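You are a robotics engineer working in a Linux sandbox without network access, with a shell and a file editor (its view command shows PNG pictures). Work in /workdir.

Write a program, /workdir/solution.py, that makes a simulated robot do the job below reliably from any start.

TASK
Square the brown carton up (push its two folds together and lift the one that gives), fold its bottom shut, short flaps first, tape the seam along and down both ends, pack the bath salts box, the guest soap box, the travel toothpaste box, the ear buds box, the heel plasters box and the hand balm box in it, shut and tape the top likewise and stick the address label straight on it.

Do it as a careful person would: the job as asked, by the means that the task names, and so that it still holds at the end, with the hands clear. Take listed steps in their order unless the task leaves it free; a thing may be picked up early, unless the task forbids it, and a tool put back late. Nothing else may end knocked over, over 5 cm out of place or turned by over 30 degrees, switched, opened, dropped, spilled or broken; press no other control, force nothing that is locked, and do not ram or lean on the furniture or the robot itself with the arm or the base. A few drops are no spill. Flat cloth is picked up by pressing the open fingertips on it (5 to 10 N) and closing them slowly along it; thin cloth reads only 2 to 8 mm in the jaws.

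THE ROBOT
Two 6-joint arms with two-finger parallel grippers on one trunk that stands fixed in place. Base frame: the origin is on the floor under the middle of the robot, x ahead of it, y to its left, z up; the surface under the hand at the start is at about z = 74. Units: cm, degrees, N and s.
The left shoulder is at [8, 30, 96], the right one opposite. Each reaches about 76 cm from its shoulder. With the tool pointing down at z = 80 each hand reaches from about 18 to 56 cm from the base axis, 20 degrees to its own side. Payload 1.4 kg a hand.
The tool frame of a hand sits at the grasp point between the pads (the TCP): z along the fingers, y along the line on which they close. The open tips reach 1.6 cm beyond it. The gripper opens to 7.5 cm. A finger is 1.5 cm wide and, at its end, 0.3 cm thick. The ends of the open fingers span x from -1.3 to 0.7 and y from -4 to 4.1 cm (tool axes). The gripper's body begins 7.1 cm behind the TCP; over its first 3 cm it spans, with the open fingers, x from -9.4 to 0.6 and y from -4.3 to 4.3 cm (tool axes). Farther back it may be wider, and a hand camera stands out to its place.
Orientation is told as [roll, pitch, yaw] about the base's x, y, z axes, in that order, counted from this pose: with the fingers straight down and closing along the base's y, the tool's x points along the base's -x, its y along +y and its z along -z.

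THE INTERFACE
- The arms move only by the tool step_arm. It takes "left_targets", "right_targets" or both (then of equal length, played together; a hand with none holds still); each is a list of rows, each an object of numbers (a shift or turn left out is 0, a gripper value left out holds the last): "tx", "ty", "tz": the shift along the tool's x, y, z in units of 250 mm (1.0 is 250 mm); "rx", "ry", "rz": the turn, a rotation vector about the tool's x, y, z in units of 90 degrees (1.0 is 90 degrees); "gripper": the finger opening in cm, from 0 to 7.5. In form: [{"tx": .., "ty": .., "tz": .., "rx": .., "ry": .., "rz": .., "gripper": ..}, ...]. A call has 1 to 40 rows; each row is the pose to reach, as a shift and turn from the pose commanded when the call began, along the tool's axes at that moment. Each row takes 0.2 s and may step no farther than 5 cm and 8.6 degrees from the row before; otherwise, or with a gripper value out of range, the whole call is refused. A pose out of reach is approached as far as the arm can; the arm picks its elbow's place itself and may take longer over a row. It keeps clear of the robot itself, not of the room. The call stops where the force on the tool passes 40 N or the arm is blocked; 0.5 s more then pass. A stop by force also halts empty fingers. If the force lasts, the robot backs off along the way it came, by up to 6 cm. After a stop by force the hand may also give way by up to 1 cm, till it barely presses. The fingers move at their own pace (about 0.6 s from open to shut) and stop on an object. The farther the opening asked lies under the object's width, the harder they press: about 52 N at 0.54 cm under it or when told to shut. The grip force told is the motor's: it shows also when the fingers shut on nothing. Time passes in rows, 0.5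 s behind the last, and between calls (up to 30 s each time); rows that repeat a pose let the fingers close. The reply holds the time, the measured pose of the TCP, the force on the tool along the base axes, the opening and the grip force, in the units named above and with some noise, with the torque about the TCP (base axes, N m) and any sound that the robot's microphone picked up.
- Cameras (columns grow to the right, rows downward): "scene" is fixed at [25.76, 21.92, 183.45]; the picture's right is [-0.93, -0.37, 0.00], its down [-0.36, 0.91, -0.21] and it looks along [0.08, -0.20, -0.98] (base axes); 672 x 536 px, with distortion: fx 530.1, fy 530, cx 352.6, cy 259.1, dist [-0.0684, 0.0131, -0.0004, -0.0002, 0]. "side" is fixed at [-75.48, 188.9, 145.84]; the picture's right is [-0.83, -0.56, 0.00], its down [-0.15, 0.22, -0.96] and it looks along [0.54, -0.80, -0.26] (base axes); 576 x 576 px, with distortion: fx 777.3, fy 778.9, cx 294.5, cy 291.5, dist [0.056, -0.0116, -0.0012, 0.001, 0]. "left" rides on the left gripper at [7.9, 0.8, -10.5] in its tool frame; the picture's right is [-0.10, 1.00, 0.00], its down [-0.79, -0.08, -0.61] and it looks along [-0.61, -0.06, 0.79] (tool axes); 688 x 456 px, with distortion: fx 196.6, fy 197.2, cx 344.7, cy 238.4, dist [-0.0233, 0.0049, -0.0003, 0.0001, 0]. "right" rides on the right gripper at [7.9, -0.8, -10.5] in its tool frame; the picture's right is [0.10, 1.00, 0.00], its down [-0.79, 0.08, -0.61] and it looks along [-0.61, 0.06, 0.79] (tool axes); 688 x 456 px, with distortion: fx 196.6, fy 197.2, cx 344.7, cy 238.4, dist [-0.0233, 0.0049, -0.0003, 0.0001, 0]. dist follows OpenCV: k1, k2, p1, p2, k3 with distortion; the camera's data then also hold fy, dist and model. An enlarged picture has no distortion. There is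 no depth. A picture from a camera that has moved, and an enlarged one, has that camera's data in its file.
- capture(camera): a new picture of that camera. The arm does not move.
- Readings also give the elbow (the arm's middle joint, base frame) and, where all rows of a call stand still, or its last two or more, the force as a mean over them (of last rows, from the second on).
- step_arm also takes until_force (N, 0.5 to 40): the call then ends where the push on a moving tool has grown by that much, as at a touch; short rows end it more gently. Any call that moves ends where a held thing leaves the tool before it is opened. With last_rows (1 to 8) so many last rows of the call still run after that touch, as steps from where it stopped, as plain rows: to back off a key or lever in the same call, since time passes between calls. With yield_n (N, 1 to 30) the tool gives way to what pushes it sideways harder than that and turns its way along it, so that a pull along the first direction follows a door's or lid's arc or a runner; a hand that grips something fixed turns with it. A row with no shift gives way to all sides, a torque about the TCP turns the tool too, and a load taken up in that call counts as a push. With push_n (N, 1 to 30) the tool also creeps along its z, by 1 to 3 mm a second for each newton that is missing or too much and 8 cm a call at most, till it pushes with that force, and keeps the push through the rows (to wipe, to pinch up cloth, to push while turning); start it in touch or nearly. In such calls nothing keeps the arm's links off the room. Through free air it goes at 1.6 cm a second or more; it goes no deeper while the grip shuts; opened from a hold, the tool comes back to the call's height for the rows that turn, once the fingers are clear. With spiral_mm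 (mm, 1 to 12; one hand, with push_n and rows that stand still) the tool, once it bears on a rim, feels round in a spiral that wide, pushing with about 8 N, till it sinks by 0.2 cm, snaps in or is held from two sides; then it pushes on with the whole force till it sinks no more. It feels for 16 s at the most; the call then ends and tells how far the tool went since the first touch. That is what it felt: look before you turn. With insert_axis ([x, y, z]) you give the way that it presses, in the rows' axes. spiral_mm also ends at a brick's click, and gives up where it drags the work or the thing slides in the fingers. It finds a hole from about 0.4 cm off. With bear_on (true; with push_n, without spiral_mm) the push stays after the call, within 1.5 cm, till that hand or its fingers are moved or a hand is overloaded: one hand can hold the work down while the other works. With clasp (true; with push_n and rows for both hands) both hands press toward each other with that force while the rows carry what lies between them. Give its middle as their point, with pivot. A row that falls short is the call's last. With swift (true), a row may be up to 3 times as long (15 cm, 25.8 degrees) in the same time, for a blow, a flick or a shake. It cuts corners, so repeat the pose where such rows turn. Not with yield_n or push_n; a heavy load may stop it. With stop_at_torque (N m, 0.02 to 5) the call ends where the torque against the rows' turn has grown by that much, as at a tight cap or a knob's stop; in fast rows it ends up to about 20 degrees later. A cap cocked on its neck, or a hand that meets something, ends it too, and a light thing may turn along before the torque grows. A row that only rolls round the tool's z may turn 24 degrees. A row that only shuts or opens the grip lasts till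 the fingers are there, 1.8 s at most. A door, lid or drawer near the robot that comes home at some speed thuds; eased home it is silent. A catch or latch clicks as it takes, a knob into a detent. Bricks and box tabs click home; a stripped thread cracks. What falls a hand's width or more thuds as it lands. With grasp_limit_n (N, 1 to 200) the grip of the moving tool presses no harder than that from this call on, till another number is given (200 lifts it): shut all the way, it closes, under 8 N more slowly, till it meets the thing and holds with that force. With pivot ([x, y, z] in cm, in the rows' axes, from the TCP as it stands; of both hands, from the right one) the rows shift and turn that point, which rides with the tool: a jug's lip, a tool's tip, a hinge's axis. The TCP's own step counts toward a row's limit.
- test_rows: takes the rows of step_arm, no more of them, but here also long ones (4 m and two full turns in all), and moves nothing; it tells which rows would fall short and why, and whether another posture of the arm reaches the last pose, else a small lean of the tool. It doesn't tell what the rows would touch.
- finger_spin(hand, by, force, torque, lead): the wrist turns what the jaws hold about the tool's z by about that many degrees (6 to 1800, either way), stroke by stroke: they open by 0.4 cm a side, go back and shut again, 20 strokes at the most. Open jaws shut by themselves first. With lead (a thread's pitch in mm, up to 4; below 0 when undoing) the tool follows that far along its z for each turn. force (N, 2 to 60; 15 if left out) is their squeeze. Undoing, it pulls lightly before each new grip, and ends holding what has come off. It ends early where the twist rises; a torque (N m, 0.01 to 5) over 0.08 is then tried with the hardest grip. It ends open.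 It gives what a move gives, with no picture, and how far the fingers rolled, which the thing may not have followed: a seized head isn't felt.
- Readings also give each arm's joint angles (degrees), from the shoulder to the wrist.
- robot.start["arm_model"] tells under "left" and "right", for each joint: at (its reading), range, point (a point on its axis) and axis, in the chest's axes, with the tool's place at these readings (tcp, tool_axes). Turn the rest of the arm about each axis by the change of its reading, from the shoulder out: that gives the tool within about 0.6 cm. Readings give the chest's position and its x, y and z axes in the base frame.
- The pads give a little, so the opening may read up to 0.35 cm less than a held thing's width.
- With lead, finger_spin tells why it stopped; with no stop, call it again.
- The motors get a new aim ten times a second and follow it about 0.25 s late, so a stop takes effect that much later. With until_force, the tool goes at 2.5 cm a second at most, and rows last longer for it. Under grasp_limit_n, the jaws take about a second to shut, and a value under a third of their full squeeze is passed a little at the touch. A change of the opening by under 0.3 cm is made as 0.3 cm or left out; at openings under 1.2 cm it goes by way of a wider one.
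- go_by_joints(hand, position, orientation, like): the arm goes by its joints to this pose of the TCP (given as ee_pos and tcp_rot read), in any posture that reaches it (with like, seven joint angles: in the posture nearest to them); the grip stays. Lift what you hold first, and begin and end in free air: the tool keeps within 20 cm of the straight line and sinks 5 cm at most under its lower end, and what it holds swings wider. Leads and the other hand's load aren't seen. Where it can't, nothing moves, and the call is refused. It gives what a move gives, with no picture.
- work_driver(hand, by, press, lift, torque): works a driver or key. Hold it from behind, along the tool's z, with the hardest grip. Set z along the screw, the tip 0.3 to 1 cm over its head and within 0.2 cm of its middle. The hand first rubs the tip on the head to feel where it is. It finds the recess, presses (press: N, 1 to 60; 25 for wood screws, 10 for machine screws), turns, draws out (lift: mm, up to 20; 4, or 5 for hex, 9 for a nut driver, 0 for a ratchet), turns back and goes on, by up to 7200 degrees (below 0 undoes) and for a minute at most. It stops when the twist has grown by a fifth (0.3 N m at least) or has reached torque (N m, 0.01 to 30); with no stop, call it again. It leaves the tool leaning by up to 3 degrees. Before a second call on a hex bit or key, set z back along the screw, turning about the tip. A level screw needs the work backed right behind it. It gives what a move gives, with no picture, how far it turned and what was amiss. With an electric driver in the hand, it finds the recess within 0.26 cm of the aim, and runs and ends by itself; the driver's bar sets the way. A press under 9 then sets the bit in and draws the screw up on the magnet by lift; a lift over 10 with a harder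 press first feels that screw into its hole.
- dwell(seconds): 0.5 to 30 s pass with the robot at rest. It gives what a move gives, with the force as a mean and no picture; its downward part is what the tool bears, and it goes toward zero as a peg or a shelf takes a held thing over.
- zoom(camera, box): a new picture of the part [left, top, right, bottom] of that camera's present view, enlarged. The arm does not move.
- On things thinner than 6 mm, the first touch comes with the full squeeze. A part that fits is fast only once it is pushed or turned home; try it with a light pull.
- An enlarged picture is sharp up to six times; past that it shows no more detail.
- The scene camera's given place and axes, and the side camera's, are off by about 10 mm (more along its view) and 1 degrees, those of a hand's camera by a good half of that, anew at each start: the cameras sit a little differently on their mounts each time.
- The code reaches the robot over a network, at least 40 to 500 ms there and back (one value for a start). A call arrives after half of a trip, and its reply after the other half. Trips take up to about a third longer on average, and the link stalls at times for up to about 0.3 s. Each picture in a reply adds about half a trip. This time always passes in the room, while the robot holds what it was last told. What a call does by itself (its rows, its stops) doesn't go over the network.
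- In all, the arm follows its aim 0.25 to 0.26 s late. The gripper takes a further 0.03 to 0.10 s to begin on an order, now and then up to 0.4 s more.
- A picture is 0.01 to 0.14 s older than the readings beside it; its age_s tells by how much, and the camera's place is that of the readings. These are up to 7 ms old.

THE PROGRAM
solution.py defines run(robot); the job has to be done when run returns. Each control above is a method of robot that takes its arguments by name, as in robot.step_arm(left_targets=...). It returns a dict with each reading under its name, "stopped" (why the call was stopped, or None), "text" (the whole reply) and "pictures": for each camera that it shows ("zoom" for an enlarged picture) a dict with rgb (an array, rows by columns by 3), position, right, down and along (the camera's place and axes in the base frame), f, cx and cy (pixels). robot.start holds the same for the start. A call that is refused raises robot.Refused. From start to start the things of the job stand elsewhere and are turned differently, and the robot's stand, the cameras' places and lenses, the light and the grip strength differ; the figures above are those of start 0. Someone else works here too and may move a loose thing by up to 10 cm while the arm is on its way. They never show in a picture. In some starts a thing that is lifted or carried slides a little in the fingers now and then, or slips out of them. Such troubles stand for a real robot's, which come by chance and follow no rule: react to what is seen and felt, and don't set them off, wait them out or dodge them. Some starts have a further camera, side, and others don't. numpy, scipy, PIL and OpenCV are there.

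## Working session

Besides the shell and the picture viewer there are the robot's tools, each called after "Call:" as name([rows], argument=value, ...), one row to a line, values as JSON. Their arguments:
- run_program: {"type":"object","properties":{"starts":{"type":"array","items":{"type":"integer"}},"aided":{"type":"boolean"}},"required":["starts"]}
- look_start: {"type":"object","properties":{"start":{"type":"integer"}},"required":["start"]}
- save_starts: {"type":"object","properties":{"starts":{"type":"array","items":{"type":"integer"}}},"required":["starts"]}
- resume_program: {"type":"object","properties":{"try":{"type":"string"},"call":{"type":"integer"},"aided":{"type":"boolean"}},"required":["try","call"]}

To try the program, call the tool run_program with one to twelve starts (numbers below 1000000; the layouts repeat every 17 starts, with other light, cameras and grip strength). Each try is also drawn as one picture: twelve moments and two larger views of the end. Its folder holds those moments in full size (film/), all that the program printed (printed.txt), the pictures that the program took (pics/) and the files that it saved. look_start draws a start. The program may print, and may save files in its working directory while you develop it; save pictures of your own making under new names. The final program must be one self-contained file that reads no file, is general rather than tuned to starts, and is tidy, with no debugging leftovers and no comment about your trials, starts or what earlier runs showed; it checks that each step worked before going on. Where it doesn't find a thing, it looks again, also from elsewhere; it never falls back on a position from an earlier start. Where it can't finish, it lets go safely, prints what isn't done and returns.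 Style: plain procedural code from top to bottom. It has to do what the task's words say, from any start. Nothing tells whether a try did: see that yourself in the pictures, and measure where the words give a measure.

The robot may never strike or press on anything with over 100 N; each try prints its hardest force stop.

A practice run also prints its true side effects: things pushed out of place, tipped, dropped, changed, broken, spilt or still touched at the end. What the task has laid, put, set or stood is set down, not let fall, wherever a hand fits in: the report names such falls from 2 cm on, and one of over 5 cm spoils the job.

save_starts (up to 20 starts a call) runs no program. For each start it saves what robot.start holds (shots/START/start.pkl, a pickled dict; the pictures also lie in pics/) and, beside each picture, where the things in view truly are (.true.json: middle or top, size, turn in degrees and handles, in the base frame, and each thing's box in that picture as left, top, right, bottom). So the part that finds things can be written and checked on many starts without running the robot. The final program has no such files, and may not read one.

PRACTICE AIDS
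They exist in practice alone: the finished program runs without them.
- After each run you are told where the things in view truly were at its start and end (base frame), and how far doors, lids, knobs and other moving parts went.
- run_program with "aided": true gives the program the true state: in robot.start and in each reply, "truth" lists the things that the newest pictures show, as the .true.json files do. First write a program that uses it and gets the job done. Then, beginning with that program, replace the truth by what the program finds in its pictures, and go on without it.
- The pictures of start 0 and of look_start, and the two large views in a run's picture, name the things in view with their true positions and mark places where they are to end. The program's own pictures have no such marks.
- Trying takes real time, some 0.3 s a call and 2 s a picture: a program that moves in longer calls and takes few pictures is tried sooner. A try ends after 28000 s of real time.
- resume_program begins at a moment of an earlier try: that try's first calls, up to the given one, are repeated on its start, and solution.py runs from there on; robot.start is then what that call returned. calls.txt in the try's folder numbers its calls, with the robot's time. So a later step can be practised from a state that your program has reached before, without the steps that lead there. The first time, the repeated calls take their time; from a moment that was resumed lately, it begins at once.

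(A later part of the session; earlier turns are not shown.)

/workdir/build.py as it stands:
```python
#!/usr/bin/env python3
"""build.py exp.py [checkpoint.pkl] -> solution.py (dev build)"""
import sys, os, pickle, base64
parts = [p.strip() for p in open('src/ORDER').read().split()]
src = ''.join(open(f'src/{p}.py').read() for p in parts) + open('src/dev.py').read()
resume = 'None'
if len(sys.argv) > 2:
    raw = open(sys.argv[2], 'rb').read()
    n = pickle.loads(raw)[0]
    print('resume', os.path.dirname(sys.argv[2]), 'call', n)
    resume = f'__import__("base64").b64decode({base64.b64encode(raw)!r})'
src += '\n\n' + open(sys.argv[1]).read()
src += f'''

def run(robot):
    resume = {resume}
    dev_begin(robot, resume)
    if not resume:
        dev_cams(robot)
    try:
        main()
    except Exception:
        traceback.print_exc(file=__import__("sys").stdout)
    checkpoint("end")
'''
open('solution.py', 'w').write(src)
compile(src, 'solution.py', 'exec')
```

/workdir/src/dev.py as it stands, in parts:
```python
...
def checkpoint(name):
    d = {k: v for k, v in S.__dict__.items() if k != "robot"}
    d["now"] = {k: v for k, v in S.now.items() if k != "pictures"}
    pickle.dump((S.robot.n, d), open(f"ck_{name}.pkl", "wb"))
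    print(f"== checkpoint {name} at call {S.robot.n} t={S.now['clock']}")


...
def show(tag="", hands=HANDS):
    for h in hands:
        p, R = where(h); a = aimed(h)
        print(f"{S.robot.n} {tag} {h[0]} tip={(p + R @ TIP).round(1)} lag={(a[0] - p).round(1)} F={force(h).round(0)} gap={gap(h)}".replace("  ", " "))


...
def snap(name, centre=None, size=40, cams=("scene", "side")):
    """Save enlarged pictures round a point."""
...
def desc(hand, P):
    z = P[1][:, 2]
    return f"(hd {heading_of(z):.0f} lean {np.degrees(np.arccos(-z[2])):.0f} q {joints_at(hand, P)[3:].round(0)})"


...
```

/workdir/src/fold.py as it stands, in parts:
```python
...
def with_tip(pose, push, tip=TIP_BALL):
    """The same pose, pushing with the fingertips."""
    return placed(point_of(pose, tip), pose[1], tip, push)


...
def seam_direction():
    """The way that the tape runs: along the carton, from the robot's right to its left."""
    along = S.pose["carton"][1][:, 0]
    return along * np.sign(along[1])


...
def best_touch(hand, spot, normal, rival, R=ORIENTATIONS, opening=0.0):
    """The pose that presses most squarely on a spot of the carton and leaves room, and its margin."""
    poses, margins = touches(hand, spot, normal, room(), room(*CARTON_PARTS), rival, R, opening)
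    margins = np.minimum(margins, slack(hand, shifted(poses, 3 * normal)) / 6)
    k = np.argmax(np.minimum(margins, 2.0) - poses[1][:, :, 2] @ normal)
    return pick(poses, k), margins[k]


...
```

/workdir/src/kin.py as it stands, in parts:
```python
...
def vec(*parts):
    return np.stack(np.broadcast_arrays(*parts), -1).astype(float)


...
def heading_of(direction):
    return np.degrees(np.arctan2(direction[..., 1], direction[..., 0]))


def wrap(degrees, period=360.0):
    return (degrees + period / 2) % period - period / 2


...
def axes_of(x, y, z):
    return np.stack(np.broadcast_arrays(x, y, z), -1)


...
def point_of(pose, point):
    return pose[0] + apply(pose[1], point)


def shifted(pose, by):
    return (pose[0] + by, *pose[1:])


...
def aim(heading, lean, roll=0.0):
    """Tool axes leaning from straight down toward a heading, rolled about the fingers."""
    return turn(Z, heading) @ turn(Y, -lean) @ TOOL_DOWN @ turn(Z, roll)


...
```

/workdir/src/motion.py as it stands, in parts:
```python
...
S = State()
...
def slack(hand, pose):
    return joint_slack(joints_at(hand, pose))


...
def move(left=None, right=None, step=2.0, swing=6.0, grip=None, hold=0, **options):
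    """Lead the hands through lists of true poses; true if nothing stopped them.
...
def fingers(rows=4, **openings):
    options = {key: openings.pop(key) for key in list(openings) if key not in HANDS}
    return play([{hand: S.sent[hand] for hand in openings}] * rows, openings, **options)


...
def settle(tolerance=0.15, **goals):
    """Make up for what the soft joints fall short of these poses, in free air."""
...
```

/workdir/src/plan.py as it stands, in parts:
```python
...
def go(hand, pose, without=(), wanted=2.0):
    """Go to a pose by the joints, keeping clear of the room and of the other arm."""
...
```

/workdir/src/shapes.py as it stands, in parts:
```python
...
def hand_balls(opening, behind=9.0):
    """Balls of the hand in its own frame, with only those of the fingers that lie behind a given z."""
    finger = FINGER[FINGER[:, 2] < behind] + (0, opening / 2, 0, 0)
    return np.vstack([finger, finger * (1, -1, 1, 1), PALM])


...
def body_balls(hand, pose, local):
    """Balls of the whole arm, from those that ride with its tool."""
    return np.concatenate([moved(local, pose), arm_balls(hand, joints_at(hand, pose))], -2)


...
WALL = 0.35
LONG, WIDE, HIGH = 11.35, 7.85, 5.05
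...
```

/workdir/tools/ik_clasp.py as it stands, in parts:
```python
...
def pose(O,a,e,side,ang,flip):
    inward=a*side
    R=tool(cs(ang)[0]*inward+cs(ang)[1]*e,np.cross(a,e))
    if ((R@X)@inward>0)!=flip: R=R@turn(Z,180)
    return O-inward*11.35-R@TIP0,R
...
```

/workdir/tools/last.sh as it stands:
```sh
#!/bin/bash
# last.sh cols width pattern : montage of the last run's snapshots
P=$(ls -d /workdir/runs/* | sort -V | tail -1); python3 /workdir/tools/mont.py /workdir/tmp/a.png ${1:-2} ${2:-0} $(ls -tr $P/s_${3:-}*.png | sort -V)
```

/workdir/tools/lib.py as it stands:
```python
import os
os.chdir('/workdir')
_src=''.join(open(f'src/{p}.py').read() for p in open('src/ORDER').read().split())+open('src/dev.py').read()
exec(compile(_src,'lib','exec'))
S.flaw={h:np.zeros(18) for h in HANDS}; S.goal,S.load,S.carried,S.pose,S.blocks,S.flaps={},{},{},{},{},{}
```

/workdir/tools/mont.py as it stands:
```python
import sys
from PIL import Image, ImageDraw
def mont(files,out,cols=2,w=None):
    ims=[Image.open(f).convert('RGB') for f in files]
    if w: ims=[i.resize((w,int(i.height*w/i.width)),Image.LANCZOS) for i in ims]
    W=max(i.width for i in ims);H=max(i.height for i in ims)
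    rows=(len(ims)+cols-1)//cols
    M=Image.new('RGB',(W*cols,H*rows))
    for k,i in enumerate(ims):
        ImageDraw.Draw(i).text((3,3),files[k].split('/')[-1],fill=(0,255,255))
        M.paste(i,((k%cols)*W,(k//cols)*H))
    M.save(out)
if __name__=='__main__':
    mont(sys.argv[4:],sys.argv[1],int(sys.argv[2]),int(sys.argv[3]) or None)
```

View /workdir/tmp/a.png

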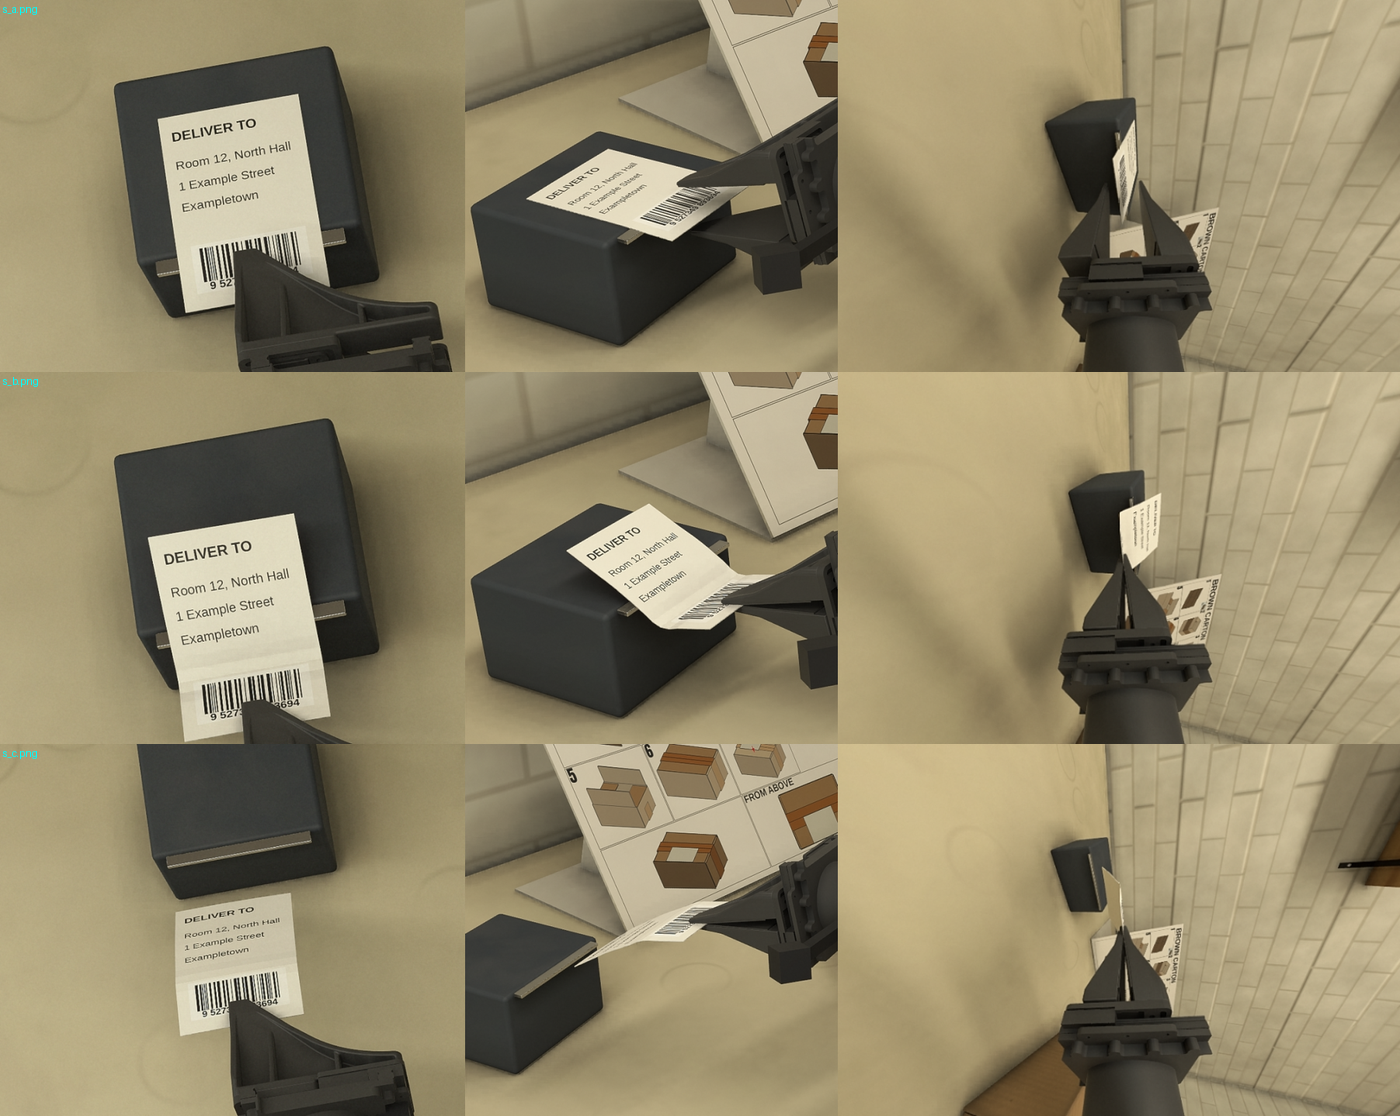

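```bash
cd /workdir && cat > exp/e51.py <<'E'
def lab(tag):
    S.robot.truth.pop('address label',None); S.robot.capture(camera='scene'); l=S.robot.truth.get('address label')
    if l: print(tag, (S.T[1].T@(np.array(l['centre'])-S.T[0])).round(1), wrap(l['yaw']-heading_of(S.T[1][:,0]),180).round(), l['tilt'], l['foot_top_z'])
    show('')
def main():
    print(S.robot.truth.get('label feeder'))
    d=-seam_direction(); n=np.cross(Z,d); O=S.pose['carton'][0]+(HIGH+WALL/2)*Z
    S.T=T=O+3.8*n,axes_of(np.cross(d,Z),d,Z)
    hd=heading_of(d); R=aim(hd,80,90)
    P=lambda up,back=0: (point_of(T,vec(0,-4.0-back,up))-R@vec(-0.3,0,1.6),R)
    print(desc('left',P(1)), slack('left',P(1)))
    S.carried['left']=np.array([(x,0,z,2.0) for x in (-2.5,2.5) for z in (3,6,9)])
    go('left',P(7)); settle(left=P(7)); lab('over')
    move([P(4)],step=0.6,hold=1); lab('4')
    move([P(1.3)],step=0.6,hold=1); lab('1.3'); snap('a',T[0],25)
    del S.carried['left']
    fingers(right=0)
    press,m=best_touch('right',point_of(T,vec(0,2.5,0.5)),Z,body_balls('left',P(1.3),hand_balls(2)))
    print(m,desc('right',press))
    go('right',shifted(press,4*Z))
    move(right=[press,with_tip(press,-12*Z)],step=0.6,hold=2); lab('pressed')
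    checkpoint('pressed')
    fingers(left=1.6); lab('open'); snap('b',T[0],25)
    move([P(1.3,4)],step=0.6,hold=1); lab('back'); snap('c',T[0],25)
    move([P(8,6)],step=1)
    move(right=[shifted(press,4*Z)]); lab('free'); snap('d',T[0],25)
    checkpoint('stuck')
E
python3 build.py exp/e51.py runs/074_start5/ck_label.pkl
```

```text
resume runs/074_start5 call 601
```

Call:
resume_program(try="runs/074_start5", call=601, aided=true)

```text
start 5: the program ran to its end; ended at 1419 s after 26 calls; force stops 0; side effects: none; picture: runs/075_start5/film.png
truly, at the start (base frame, cm): brown carton middle [50.3, 3.5, 74.2], turned -90.0 degrees; bath salts box middle [52.3, 31.6, 76.0], turned -140.0 degrees; brown carton inside top [45.8, 3.5, 81.8], turned -90.0 degrees; guest soap box middle [43.6, 20.6, 75.5], turned 149.0 degrees; travel toothpaste box middle [70.2, 3.2, 75.4], turned -93.0 degrees; ear buds box middle [60.4, -30.4, 75.9], turned 28.0 degrees; heel plasters box middle [54.5, 46.1, 75.2], turned -149.0 degrees; hand balm box middle [46.7, -31.2, 76.0], turned -75.0 degrees; address label middle [69.8, 25.5, 81.5], turned -74.0 degrees; brown carton back bottom flap middle [41.3, -11.5, 75.1], turned to 0.0 degrees (shut 90.0, open 0.0); brown carton right bottom flap middle [41.7, -15.0, 74.4], turned to -0.0 degrees (shut 90.0, open 0.0); brown carton back wall middle [50.2, -11.5, 75.1], turned to 178.0 degrees (shut 90.0, open 0.0); brown carton front bottom flap middle [41.4, 3.5, 74.2], turned to 0.0 degrees (shut 90.0, open 0.0); brown carton left bottom flap middle [41.8, 7.0, 74.8], turned to 0.0 degrees (shut 90.0, open 0.0); brown carton left wall middle [50.3, 7.0, 74.8], turned to 2.0 degrees (shut 90.0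, open 0.0); brown carton back top flap middle [59.1, -11.5, 75.1], turned to 0.0 degrees (shut 90.0, open 0.0)
truly, at the end (base frame, cm): brown carton middle [52.7, -0.4, 79.2], turned -28.0 degrees; bath salts box middle [49.5, -4.3, 76.6], turned -25.0 degrees; address label middle [50.9, -3.9, 84.5], turned -118.0 degrees; brown carton front top flap middle [50.9, -3.8, 84.3], turned to 90.3 degrees (shut 90.0, open 0.0); brown carton back top flap middle [47.9, -10.9, 84.3], turned to 90.2 degrees (shut 90.0, open 0.0); brown carton left top flap middle [42.9, -3.8, 83.9], turned to 90.0 degrees (shut 90.0, open 0.0); brown carton left wall middle [39.5, -2.2, 79.2], turned to 87.4 degrees (shut 90.0, open 0.0); brown carton right wall middle [59.3, -12.5, 79.2], turned to 87.4 degrees (shut 90.0, open 0.0); brown carton back wall middle [46.1, -14.3, 79.2], turned to 92.6 degrees (shut 90.0, open 0.0); brown carton front bottom flap middle [50.9, -3.8, 74.2], turned to 90.0 degrees (shut 90.0, open 0.0); packing leaflet middle [87.8, -11.0, 87.3], turned -87.0 degrees; label feeder middle [72.3, 26.2, 77.7], turned -74.0 degrees; red tape gun middle [50.9, -45.5, 76.9], turned 4.0 degrees
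truly, parts that move: brown carton back bottom flap turns from 90 (shut) to 0 (open) degrees: 0 at the start, 0 to 0 on the way, 0 at the end; brown carton right bottom flap turns from 90 (shut) to 0 (open) degrees: -0 at the start, -0 to -0 on the way, -0 at the end; brown carton back wall turns from 90 (shut) to 0 (open) degrees: 178 at the start, 92.6 to 178 on the way, 92.6 at the end; brown carton front bottom flap turns from 90 (shut) to 0 (open) degrees: 0 at the start, 0 to 90 on the way, 90 at the end; brown carton left bottom flap turns from 90 (shut) to 0 (open) degrees: 0 at the start, 0 to 0 on the way, 0 at the end; brown carton left wall turns from 90 (shut) to 0 (open) degrees: 2 at the start, 2 to 87.4 on the way, 87.4 at the end; brown carton back top flap turns from 90 (shut) to 0 (open) degrees: 0 at the start, 0 to 90.2 on the way, 90.2 at the end; brown carton front top flap turns from 90 (shut) to 0 (open) degrees: 90.3 at the start, 90.3 to 90.3 on the way, 90.3 at the end
{'name': 'label feeder', 'centre': [72.3, 26.2, 77.7], 'size': [12.0, 11.8, 7.5], 'yaw': -74.0, 'tilt': 0, 'foot_top_z': [74.0, 81.5]}
(hd -28 lean 80 q [-75. -19.  86.]) 12.74488264380362
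over [-0.  -0.4  5.2] -0.0 26 [87.4, 91.8]
604 l tip=[47.4 -2. 91.4] lag=[0.1 0.1 0.2] F=[ 3. -3. -2.] gap=0.03
604 r tip=[ 15.2 -58.8 98.6] lag=[ 0.2 -0.1 0.1] F=[ 0. -0. 0.] gap=5.47
4 [-0.  -0.4  2.2] -0.0 26 [84.4, 88.8]
606 l tip=[47.3 -2. 88.4] lag=[ 0.1 0.1 -0. ] F=[-1. 2. 2.] gap=0.03
606 r tip=[ 15.2 -58.8 98.6] lag=[ 0.2 -0.1 0.1] F=[ 1. 0. -0.] gap=5.47
1.3 [0.1 0.1 0.9] -0.0 11 [84.4, 86.2]
608 l tip=[47.3 -2.1 85.8] lag=[ 0.1 0.2 -0.1] F=[-3. 2. 3.] gap=0.03
608 r tip=[ 15.2 -58.8 98.6] lag=[ 0.2 -0.1 0.1] F=[-0. 0. 0.] gap=5.47
2.5699117835357845 (hd 0 lean 12 q [66.  4. 84.])
pressed [0.1 0.1 0.8] -0.0 10 [84.5, 85.9]
614 l tip=[47.3 -2. 85.5] lag=[0.1 0.2 0.2] F=[-1. 1. 3.] gap=0.03
614 r tip=[52.9 -4.9 84.8] lag=[ 0.3 -0.1 -0.4] F=[-5. -3. 13.] gap=0.0
== checkpoint pressed at call 614 t=1409.5
open [0.1 0.3 1.1] -0.0 3 [84.4, 86.6]
616 l tip=[47.5 -2.2 86.6] lag=[-0.1 0.3 -0.8] F=[-1. 0. 3.] gap=1.63
616 r tip=[52.9 -4.9 84.7] lag=[ 0.3 -0.1 -0.3] F=[-5. -2. 14.] gap=0.0
back [ 0.  -0.1  0.4] -0.0 2 [84.4, 85.2]
620 l tip=[43.8 0.1 85.6] lag=[ 0. -0.1 0.1] F=[ 2. 0. -2.] gap=1.63
620 r tip=[52.9 -4.9 84.7] lag=[ 0.3 -0.1 -0.3] F=[-4. -3. 13.] gap=0.0
free [0.1 0.1 0.1] -0.0 0 [84.4, 84.6]
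625 l tip=[42.  1.1 92.3] lag=[ 0.1 -0.1 0.2] F=[ 3. -1. -4.] gap=1.63
625 r tip=[52.9 -4.8 88.5] lag=[ 0.2 -0.2 -0. ] F=[-7. -4. -3.] gap=0.0
== checkpoint stuck at call 627 t=1418.6
== checkpoint end at call 627 t=1418.6
```

```bash
cd /workdir && tools/last.sh 2 800
```

```text
(no output)
```

View /workdir/tmp/a.png

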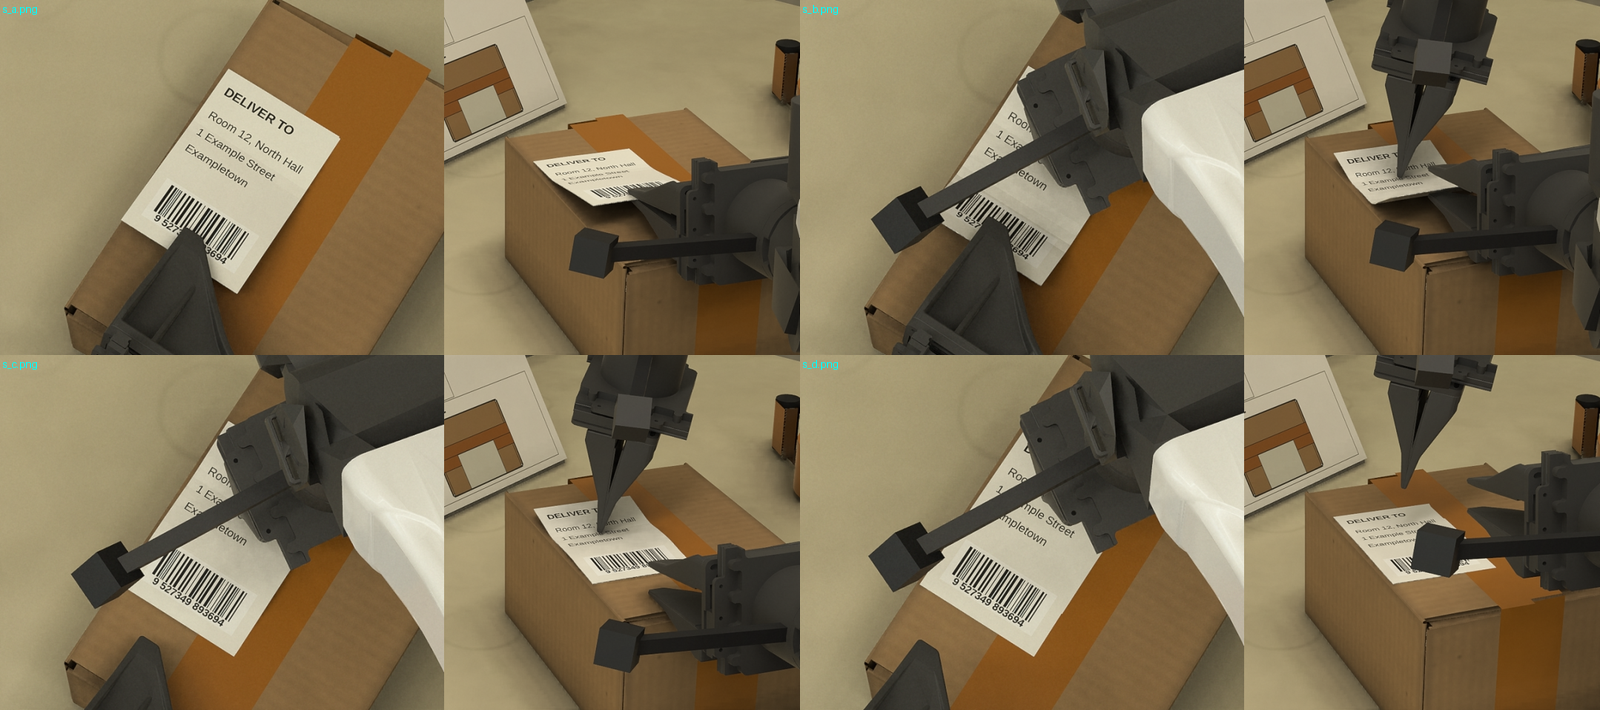

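```bash
cd /workdir && python3 tools/mont.py tmp/a.png 6 320 $(for n in $(seq 0 16); do echo shots/$n/pics/000_scene.png; done); ls tools; cat tools/fit0.py | head -150; python3 -c "
import cv2; print(cv2.__version__, hasattr(cv2,'SIFT_create'))"
```

```text
common.py
fit0.py
fr.py
hand_view.py
ik_clasp.py
ik_fold.py
ik_tape.py
ik_tape2.py
ik_tip.py
kin_check.py
kin_check2.py
last.sh
layouts.py
lib.py
mont.py
overview.py
p.sh
reach.py
exec(open('/workdir/tools/common.py').read())
def box_edges(c,size,yaw,cam,top_only=False):
    R=turn(Z,yaw);h=np.array(size)/2;c=np.array(c,float)
    l=R.T@(cam-c); out=[]
    for a in range(3):
        b,d=(a+1)%3,(a+2)%3
        for sb in(-1,1):
            for sd in (-1,1):
                vb=sb*l[b]>h[b];vd=sd*l[d]>h[d]
                if vb==vd: continue   # silhouette only
                p=np.zeros(3);p[b]=sb*h[b];p[d]=sd*h[d];q=p.copy();p[a]=-h[a];q[a]=h[a]
                if p[2]<0 and q[2]<0: continue
                out.append((c+R@p,c+R@q))
    return out
def carton_edges(c,yaw):
    R=turn(Z,yaw);o=np.array([c[0],c[1],74.])
    E=[((4.3,12.62,1.25),(25.73,12.62,1.25)),((4.3,-12.62,1.25),(25.73,-12.62,1.25)),((25.73,-12.4,1.25),(25.73,-5.3,1.25)),((25.73,12.4,1.25),(25.73,5.3,1.25)),
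       ((-10.68,-12.4,0.3),(-10.68,-5.3,0.3)),((-10.68,12.4,0.3),(-10.68,5.3,0.3))]
    return [(o+R@vec(*a),o+R@vec(*b)) for a,b in E]
def moved(pic,x):
    R=from_rotvec(np.radians(x[3:6]))
    d=dict(pic);d['position']=pic['position']+x[:3]
    for k in('right','down','along'): d[k]=R@pic[k]
    return d
def sample(E,ds=0.5):
    P=[];T=[]
    for a,b in E:
        n=max(2,int(np.linalg.norm(b-a)/ds))
        for t in (np.arange(n)+0.5)/n*0.9+0.05: P.append(a+t*(b-a));T.append(unit(b-a))
    return np.array(P),np.array(T)
def lab(pic):
    if 'lab' not in pic:
        L=np.log(cv2.GaussianBlur(pic['rgb'].astype(np.float32),(0,0),0.6)+12)
        pic['lab']=np.dstack([L.mean(2)*0.5,(L[...,0]-L[...,1])*2,(L[...,1]-L[...,2])*1.5])
    return pic['lab']
def profile(pic,cam,P,T,r,st=0.5):
    u=proj0(cam,P);t=proj0(cam,P+0.05*T)-u;t/=np.linalg.norm(t,axis=1,keepdims=True)+1e-9;n=np.c_[-t[:,1],t[:,0]]
    s=np.arange(-r,r+1e-6,st)
    g=(u[:,None]+s[None,:,None]*n[:,None]).astype(np.float32)
    v=cv2.remap(lab(pic),g[...,0],g[...,1],cv2.INTER_LINEAR,borderMode=cv2.BORDER_REPLICATE)
    G=np.linalg.norm(ndimage.gaussian_filter1d(v,0.7/st,axis=1,order=1,mode='nearest'),axis=2)/st
    H,W=pic['rgb'].shape[:2]
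    ok=(u[:,0]>2)&(u[:,0]<W-3)&(u[:,1]>2)&(u[:,1]<H-3)&((P-cam['position'])@cam['along']>3)
    if 'mask' in pic:
        ok&=~pic['mask'][np.clip(u[:,1],0,H-1).astype(int),np.clip(u[:,0],0,W-1).astype(int)]
    return u,n,s,G,ok
def refine(pic,P,T,x,radii=(8,5,3,2,2),prior=(3,3,3,8,8,8)):
    for r in radii:
        u,n,s,G,ok=profile(pic,moved(pic,x),P,T,r)
        k=np.clip((G*(1-0.4*(s/r)**2)).argmax(1),1,len(s)-2);i=np.arange(len(P))
        a,b,c=G[i,k-1],G[i,k],G[i,k+1];d=s[k]+0.5*np.clip(0.5*(a-c)/np.minimum(a-2*b+c,-1e-9),-1,1)
        ok&=b>0.02
        tg=(u+d[:,None]*n)[ok];nn=n[ok];PP=P[ok]
        f=lambda x:np.r_[((proj0(moved(pic,x),PP)-tg)*nn).sum(1),x/np.array(prior)*0.3]
        res=least_squares(f,x,loss='cauchy',f_scale=max(0.3,r/6));x=res.x
    e=f(x)[:-6]
    return x,np.median(abs(e)),(abs(e)<0.7).sum()
def coarse(pic,P,T):
    L=cv2.GaussianBlur(lab(pic),(0,0),2.5)
    gx=cv2.Sobel(L,cv2.CV_32F,1,0)/8;gy=cv2.Sobel(L,cv2.CV_32F,0,1)/8
    u,n,s,G,ok=profile(pic,pic,P,T,1)
    P=P[ok];n=n[ok];H,W=gx.shape[:2];best=[]
    if 'mask' in pic: m=cv2.dilate(pic['mask'].astype(np.uint8),np.ones((7,7)))>0; gx[m]=0;gy[m]=0
    for a in np.arange(-7.5,7.6,1.5):
      for b in np.arange(-7.5,7.6,1.5):
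        for c in np.arange(-7.5,7.6,1.5):
            x=vec(0,0,0,a,b,c);u=np.round(proj0(moved(pic,x),P)).astype(int)
            i=np.clip(u[:,1],0,H-1);j=np.clip(u[:,0],0,W-1)
            g=np.linalg.norm(gx[i,j]*n[:,:1]+gy[i,j]*n[:,1:],axis=1)
            best.append((np.minimum(g,0.04).sum(),a,b,c))
    best.sort(reverse=True)
    return [vec(0,0,0,*b[1:]) for b in best[:4]]
def all_edges(truth,cam):
    E=carton_edges(truth['brown carton']['centre'],truth['brown carton']['yaw'])
    for k,t in truth.items():
        if k.endswith('box'): E+=box_edges(t['centre'],t['size'],t['yaw'],cam)
    t=truth['address label'];R=turn(Z,t['yaw']);c=np.array(t['centre'])
    q=[c+R@vec(a*3.8,b*5.7,0) for a,b in((1,1),(1,-1),(-1,-1),(-1,1))]
    return E+[(q[i],q[i-1]) for i in range(4)]
def draw(pic,cam,P,s=2):
    im=cv2.resize(pic['rgb'],None,fx=s,fy=s)
    for u in proj0(cam,P):
        if abs(u).max()<3000: cv2.circle(im,(int((u[0]+0.5)*s),int((u[1]+0.5)*s)),1,(0,255,0),-1)
    return im
4.12.0 True
```

View /workdir/tmp/a.png

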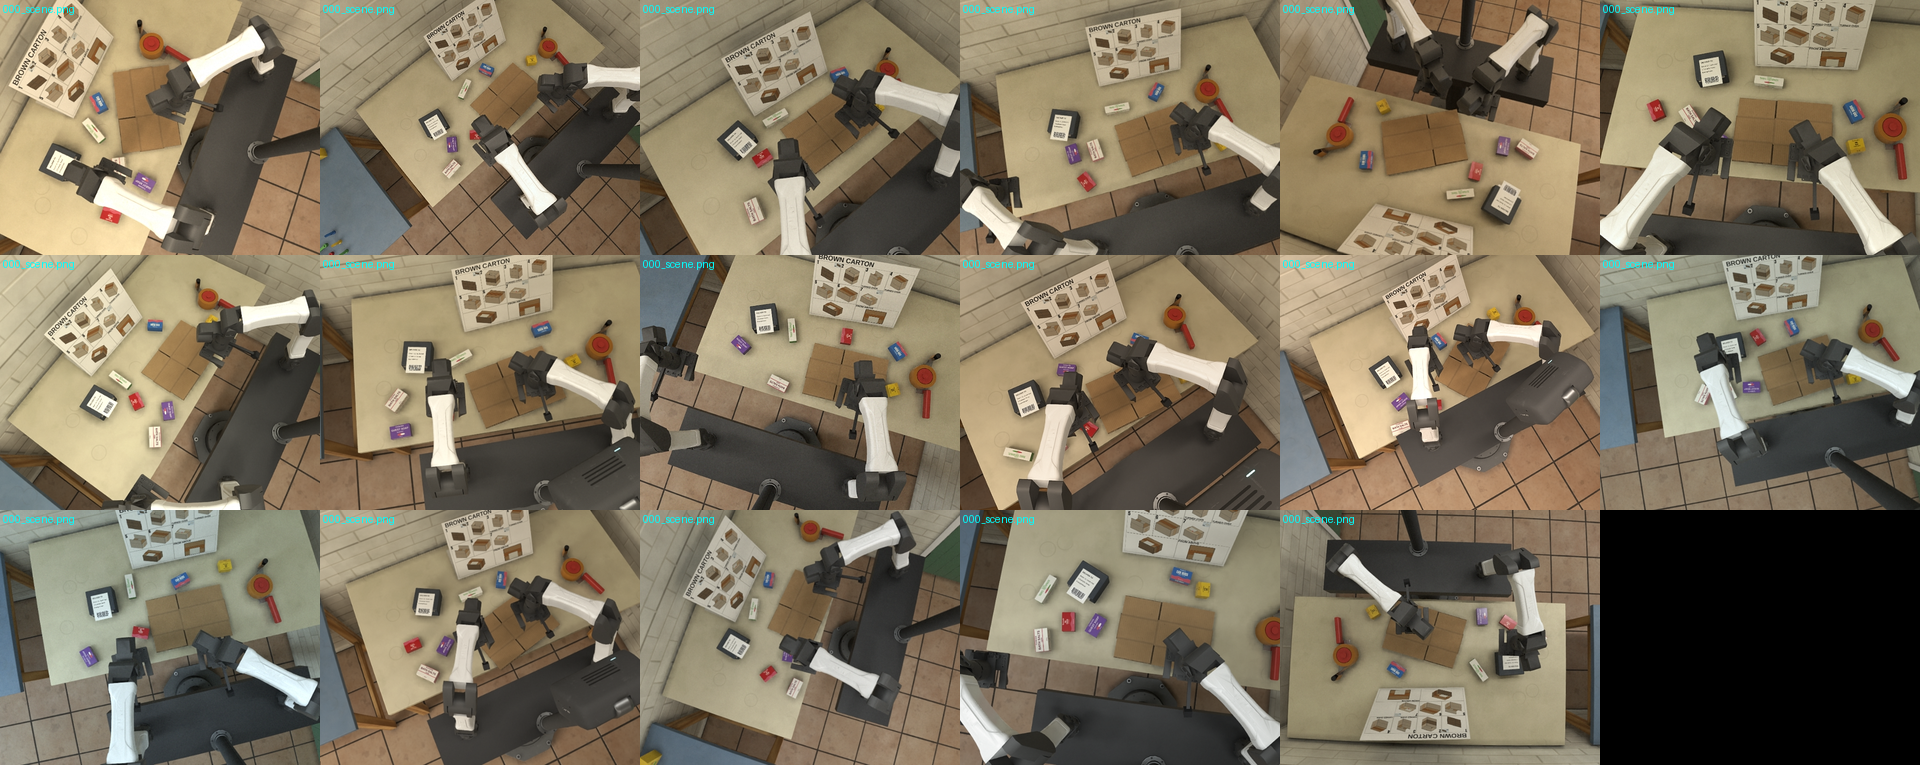

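```bash
cd /workdir && grep -l "cal5\|cal{" -r --include=*.py . | head; cat tools/common.py; cat tmp/t2.py tmp/t3.py tmp/t4.py | head -150; cat runs/006_start5/solution.py | sed -n '/^def main/,$p' | head -50; ls -la runs/006_start5/log.pkl
```

```text
./tmp/o.py
import json, pickle, sys, glob, os
for _p in open('/workdir/src/ORDER').read().split():
    exec(open(f'/workdir/src/{_p}.py').read())
from PIL import Image
np.set_printoptions(precision=2, suppress=True, linewidth=200, legacy="1.25")
def load_pic(path):
    d=json.load(open(path.replace('.png','.json')))
    d={k:(np.array(v,float) if isinstance(v,list) else v) for k,v in d.items()}
    d['rgb']=np.array(Image.open(path).convert('RGB'))
    return d
def proj0(pic,P):
    A=np.array([pic["right"],pic["down"],pic["along"]])
    c=(P-pic["position"])@A.T
    x=c[...,:2]/c[...,2:]
    if "dist" in pic:
        r2=(x**2).sum(-1,keepdims=True); x=x*(1+pic["dist"][0]*r2+pic["dist"][1]*r2**2)
    return x*pic["f"]+[pic["cx"],pic["cy"]]
def ortho0(pic,o,yaw,xr,yr,z,s=30,grid=True):
    xs=np.arange(xr[0],xr[1],1/s); ys=np.arange(yr[1],yr[0],-1/s)
    gx,gy=np.meshgrid(xs,ys)
    P=np.stack([gx,gy,gx*0],-1)@turn(Z,yaw).T+[o[0],o[1],z]
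    u=proj0(pic,P).astype(np.float32)
    im=cv2.remap(pic['rgb'],u[...,0],u[...,1],cv2.INTER_LINEAR)
    if grid:
        for x in range(int(np.ceil(xr[0])),int(xr[1])+1):
            for y in range(int(np.ceil(yr[0])),int(yr[1])+1):
                cv2.circle(im,(int((x-xr[0])*s),int((yr[1]-y)*s)),2 if (x%5==0 and y%5==0) else 1,(0,255,255) if (x%5==0 or y%5==0) else (0,0,255),-1)
        cv2.circle(im,(int((-xr[0])*s),int((yr[1])*s)),6,(0,255,0),1)
    return im
S.flaw={h:np.zeros(18) for h in HANDS}; S.load={h:(0.0,np.zeros(3)) for h in HANDS}
def cs(th): return math.cos(math.radians(th)), math.sin(math.radians(th))
exec(open('/workdir/tools/lib.py').read())
E=END_WALL
for L in (10,25):
 GUN_GRIPS['reversed']=(vec(-6, -1.7, -0.6), aim(0, L, 180))
 for end in ENDS:
  print(end,L)
  for hd in (-18,-25,-32):
    row=[]
    for x,y in ((47,-10),(47,-5),(47,0),(50,-10),(50,-5),(50,0),(53,-10),(53,-5)):
        S.flaps={(f,e):90 for f in SHORT_FACES+LONG_FACES for e in {'bottom',end}}
        note_carton(standing(x,y,hd,end))
        P=[rolling(*st) for st in ((-E-2,4,10),(-E,-1,10),(0,0,10))+LAST_WALL]
        m=min(min(slack('right',p)/6, clearance(gun_and_arm(p),[STAND,MAST])) for p in P)
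        h=plan_hold()
        row.append("%4.1f %4.1f (%2d)"%(m,h[0],h[2]))
    print("%4d"%hd,' |'.join(row))
exec(open('/workdir/tools/lib.py').read())
import re, collections
D=[d for d in pickle.load(open('runs/049_start5/self.pkl','rb')) if d]
loc={'left':hand_balls(0),'right':hand_balls(2.2)}
names=['fing']*38+['palm']*16+['motor']*4+['bracket']*6+['cam']+['upper']*4+['fore']*5+['wrist']*2
res=collections.defaultdict(list); why=collections.Counter(); B=[]
for Q,t in D:
    m=re.findall(r'row (\d+): ([^;)]*)',t)
    if not m: row=None
    else:
        row=min(int(a) for a,_ in m); why[m[0][1]]+=1
        if row<=9 or 'other arm' not in m[0][1]: continue
    k=(row or 40)-1
    a,b=[body_balls(h,forward(h,Q[h][k]),loc[h]) for h in HANDS]
    d=norm(a[:,None,:3]-b[None,:,:3])-a[:,None,3]-b[None,:,3]
    i,j=np.unravel_index(d.argmin(),d.shape)
    res[tuple(sorted((names[i],names[j])))].append(round(d.min(),1) if row else None)
    B.append((Q,row))
print(why,len(names),len(a))
for k,v in sorted(res.items()):
    x=[u for u in v if u is not None]
    print(k,len(v),'none',len(v)-len(x),np.percentile(x,[0,25,50,75,100]).round(1) if x else '')
print()
def frames(h,q):
    P,R=arm_chain(h,q); A=turn(Z,q[0])
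    return {'upper':(P[0],A@turn(Y,q[1])),'fore':(P[1],A@turn(Y,q[1]+q[2]-90)),'wrist':(P[3],A@turn(Y,q[1]+q[2]+q[3]-180)),'tool':(P[5],R)}
for Q,row in B:
    if not row: continue
    k=row-1
    a,b=[body_balls(h,forward(h,Q[h][k]),loc[h]) for h in HANDS]
    d=norm(a[:,None,:3]-b[None,:,:3])-a[:,None,3]-b[None,:,3]
    if d.min()<2.2: continue
    i,j=np.unravel_index(d.argmin(),d.shape)
    fr=lambda n: n if n in('upper','fore','wrist') else 'tool'
    F=[frames(h,Q[h][k]) for h in HANDS]
    u=unit(b[j,:3]-a[i,:3]); mid=(a[i,:3]+u*a[i,3]+b[j,:3]-u*b[j,3])/2
    print(round(d.min(),1),names[i],point_of(invert(F[0][fr(names[i])]),mid).round(0),names[j],point_of(invert(F[1][fr(names[j])]),mid).round(0), 'wrist',point_of(invert(F[0]['wrist']),mid).round(0),point_of(invert(F[1]['wrist']),mid).round(0))
exec(open('/workdir/tmp/t3.py').read().split("print(why")[0])
from scipy.optimize import minimize
# all rows: free ones before the first failing row
free=[];hit=[]
for Q,row in B:
    for k in range(9,(row-1) if row else 40,2): free.append((Q['left'][k],Q['right'][k]))
    if row: hit.append((Q['left'][row-1],Q['right'][row-1]))
def frames(h,q):
    P,R=arm_chain(h,q); A=turn(Z,q[:,0])
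    return {'upper':(P[0],A@turn(Y,q[:,1])),'fore':(P[1],A@turn(Y,q[:,1]+q[:,2]-90)),'wrist':(P[3],A@turn(Y,q[:,1]+q[:,2]+q[:,3]-180)),'tool':(P[5],R)}
F={n:[frames(h,np.array([x[i] for x in s])) for i,h in enumerate(HANDS)] for n,s in (('free',free),('hit',hit))}
# distance of the other arm's model balls to probe points on a link: smallest seen in free rows -> upper bound of radius there
def probe(link,p):
    out=[]
    for n,s in (('free',free),('hit',hit)):
        d=[]
        for i,h in enumerate(HANDS):
            o=other(h); q=np.array([x[1-i] for x in s]); b=body_balls(o,forward(o,q),loc[o])
            c=point_of(F[n][i][link],np.array(p,float))
            d.append((norm(b[...,:3]-c[:,None])-b[...,3]).min(1))
        out.append(np.minimum(*d))
    return out
for link,ps in (('upper',[(0,0,13),(0,0,20),(0,0,26.4)]),('fore',[(6,0,6),(12,0,6),(18,0,6),(24.5,0,6),(12,0,3)]),('wrist',[(0,0,-3.7),(0,0,-7.4),(3,0,-3),(3,0,-7)]),('tool',[(-4.4,0,-13),(-4.4,0,-9),(0,0,-8),(0,0,-3),(0,0,0),(8.5,0,-12)])):
    for p in ps:
        f,h=probe(link,p); print(link,p,np.percentile(f,[0,0.2,1]).round(1),np.sort(h)[:6].round(1))
print([ (Q['left'][row-1].round(0),Q['right'][row-1].round(0),row) for Q,row in B if row][:0])
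for (Q,t) in D[:60]:
    if 'short' in t: print(t[:150].replace('\n',' | '))
def main():
    rng=np.random.default_rng(1)
    log=[]
    for h in HANDS:
        o='right' if h=='left' else 'left'
        swing_to(o,vec(15,58*SIDE[o],100),aim(60*SIDE[o],10))
        n=0; poses=[]
        while len(poses)<26:
            p=vec(rng.uniform(28,55),SIDE[h]*rng.uniform(-8,35),rng.uniform(90,102))
            hd=math.degrees(math.atan2(p[1]-30*SIDE[h],p[0]-6))
            R=turn(Z,hd)@turn(Y,-rng.uniform(-10,55))@turn(X,rng.uniform(-40,40))@TOOL_DOWN@turn(Z,rng.uniform(-100,100))
            if slack(h,p,R)<5: continue
            cam=p+R@vec(7.9,0,-10.5); al=R@vec(-0.61,0,0.79); dn=R@vec(-0.79,0,-0.61)
            v=unit(vec(46,-3,74)-cam)
            if v@al<0.7 or v@dn>-0.1 or cam[2]<92: continue
            poses.append((p,R))
        for p,R in poses:
            try: swing_to(h,p,R)
            except Exception as e: print('refused',e); continue
            rest(0.5)
            c=S.robot.capture(camera=h)['pictures'][h]
            log.append(dict(hand=h,pic=c,now={k:v for k,v in S.now.items() if k not in('pictures','truth')},aim=(p,R),truth=dict(S.robot.truth)))
    swing_to('right',vec(15,-58,100),aim(-60,10))
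    sc=S.robot.capture(camera='scene')['pictures']['scene']
    pickle.dump((log,sc,dict(S.robot.truth)),open('log.pkl','wb'))


def run(robot):
    resume = None
    dev_begin(robot, resume)
    if not resume:
        dev_cams(robot)
    try:
        main()
    except Exception:
        traceback.print_exc(file=__import__("sys").stdout)
    checkpoint("end")
-rw-r--r-- 1 agent agent 50312416 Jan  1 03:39 runs/006_start5/log.pkl
```

```bash
cd /workdir && python3 - <<'E'
import pickle
d=pickle.load(open('tmp/cal5.pkl','rb')); print(type(d),len(d)); 
x=d[0] if isinstance(d,list) else list(d.items())[0]
print(str(x)[:1500])
log,sc,tr=pickle.load(open('runs/006_start5/log.pkl','rb'))
print(log[0]['pic'].keys(), {k:v for k,v in log[0]['pic'].items() if k!='rgb'})
print({k:v for k,v in sc.items() if k!='rgb'})
E
cat runs/073_start5/pics/$(ls runs/073_start5/pics | grep zoom.json | tail -1); for n in 0 1 2 3 5 9; do python3 -c "
import json
for c in ('scene','left','right'):
    d=json.load(open('/workdir/shots/$n/pics/000_%s.json'%c)); print($n,c,{k:d[k] for k in d if k in ('f','fy','cx','cy','dist','width','height')}, d['position'] if c=='scene' else '')"; done
```

```text
<class 'list'> 52
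{'hand': 'left', 'q': array([  9.5,   9.5, 109.2,  51.8,  33.1,  -0.2]), 'p': array([37.02, 25.97, 93.8 ]), 'R': array([[-0.97275624, -0.05176172,  0.22597792],
       [-0.1645294 ,  0.84086188, -0.51563687],
       [-0.16332596, -0.53876899, -0.82646997]]), 'cam': array([ 27.1 ,  30.53, 100.7 ]), 'x': array([-1.28412902, -0.12867628,  1.00181956,  1.81513845,  0.16438019,
        0.04878255]), 'e': np.float64(0.31088456801431014), 'n': np.int64(333), 'aim': (array([36.90275635, 25.90243425, 93.63833795]), array([[-0.97332496, -0.04944016,  0.22404062],
       [-0.16288375,  0.83661522, -0.5230142 ],
       [-0.16157789, -0.54555535, -0.82235147]]))}
dict_keys(['position', 'right', 'down', 'along', 'f', 'cx', 'cy', 'fy', 'dist', 'model', 'age_s', 'rgb']) {'position': array([ 27.1 ,  30.53, 100.7 ]), 'right': array([ 0.0435,  0.853 , -0.5202]), 'down': array([0.6308, 0.3802, 0.6763]), 'along': array([ 0.7747, -0.3576, -0.5216]), 'f': 196.6, 'cx': 344.7, 'cy': 238.4, 'fy': 197.2, 'dist': array([-0.0233,  0.0049, -0.0003,  0.0001,  0.    ]), 'model': 'radial', 'age_s': 0.143}
{'position': array([ 22.98,  -1.4 , 180.59]), 'right': array([ 0.1001, -0.995 ,  0.    ]), 'down': array([-0.957 , -0.0963, -0.2735]), 'along': array([ 0.2721,  0.0274, -0.9619]), 'f': 605.5, 'cx': 352.6, 'cy': 259.1, 'fy': 605.3, 'dist': array([-0.0684,  0.0131, -0.0004, -0.0002,  0.    ]), 'model': 'radial', 'age_s': 0.125}
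{"position": [56.38, 22.28, 99.26], "right": [-0.6832, 0.4254, -0.5936], "down": [-0.2848, 0.5933, 0.7529], "along": [0.6725, 0.6835, -0.2841], "f": 700.5, "cx": 225.7, "cy": 868.8, "age_s": 0.135}0 scene {'f': 530.1, 'cx': 352.6, 'cy': 259.1, 'fy': 530.0, 'dist': [-0.0684, 0.0131, -0.0004, -0.0002, 0]} [25.76, 21.92, 183.45]
0 left {'f': 196.6, 'cx': 344.7, 'cy': 238.4, 'fy': 197.2, 'dist': [-0.0233, 0.0049, -0.0003, 0.0001, 0]} 
0 right {'f': 196.6, 'cx': 344.7, 'cy': 238.4, 'fy': 197.2, 'dist': [-0.0233, 0.0049, -0.0003, 0.0001, 0]} 
1 scene {'f': 410.8, 'cx': 352.6, 'cy': 259.1, 'fy': 410.7, 'dist': [-0.0684, 0.0131, -0.0004, -0.0002, 0]} [30.48, 33.41, 181.37]
1 left {'f': 196.6, 'cx': 344.7, 'cy': 238.4, 'fy': 197.2, 'dist': [-0.0233, 0.0049, -0.0003, 0.0001, 0]} 
1 right {'f': 196.6, 'cx': 344.7, 'cy': 238.4, 'fy': 197.2, 'dist': [-0.0233, 0.0049, -0.0003, 0.0001, 0]} 
2 scene {'f': 521.1, 'cx': 352.6, 'cy': 259.1, 'fy': 521.0, 'dist': [-0.0684, 0.0131, -0.0004, -0.0002, 0]} [21.28, 16.69, 176.45]
2 left {'f': 196.6, 'cx': 344.7, 'cy': 238.4, 'fy': 197.2, 'dist': [-0.0233, 0.0049, -0.0003, 0.0001, 0]} 
2 right {'f': 196.6, 'cx': 344.7, 'cy': 238.4, 'fy': 197.2, 'dist': [-0.0233, 0.0049, -0.0003, 0.0001, 0]} 
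3 scene {'f': 533.3, 'cx': 352.6, 'cy': 259.1, 'fy': 533.2, 'dist': [-0.0684, 0.0131, -0.0004, -0.0002, 0]} [18.82, 14.92, 186.94]
3 left {'f': 196.6, 'cx': 344.7, 'cy': 238.4, 'fy': 197.2, 'dist': [-0.0233, 0.0049, -0.0003, 0.0001, 0]} 
3 right {'f': 196.6, 'cx': 344.7, 'cy': 238.4, 'fy': 197.2, 'dist': [-0.0233, 0.0049, -0.0003, 0.0001, 0]} 
5 scene {'f': 605.5, 'cx': 352.6, 'cy': 259.1, 'fy': 605.3, 'dist': [-0.0684, 0.0131, -0.0004, -0.0002, 0]} [22.98, -1.4, 180.59]
5 left {'f': 196.6, 'cx': 344.7, 'cy': 238.4, 'fy': 197.2, 'dist': [-0.0233, 0.0049, -0.0003, 0.0001, 0]} 
5 right {'f': 196.6, 'cx': 344.7, 'cy': 238.4, 'fy': 197.2, 'dist': [-0.0233, 0.0049, -0.0003, 0.0001, 0]} 
9 scene {'f': 524.3, 'cx': 352.6, 'cy': 259.1, 'fy': 524.2, 'dist': [-0.0684, 0.0131, -0.0004, -0.0002, 0]} [10.03, 7.16, 183.58]
9 left {'f': 196.6, 'cx': 344.7, 'cy': 238.4, 'fy': 197.2, 'dist': [-0.0233, 0.0049, -0.0003, 0.0001, 0]} 
9 right {'f': 196.6, 'cx': 344.7, 'cy': 238.4, 'fy': 197.2, 'dist': [-0.0233, 0.0049, -0.0003, 0.0001, 0]} 
```

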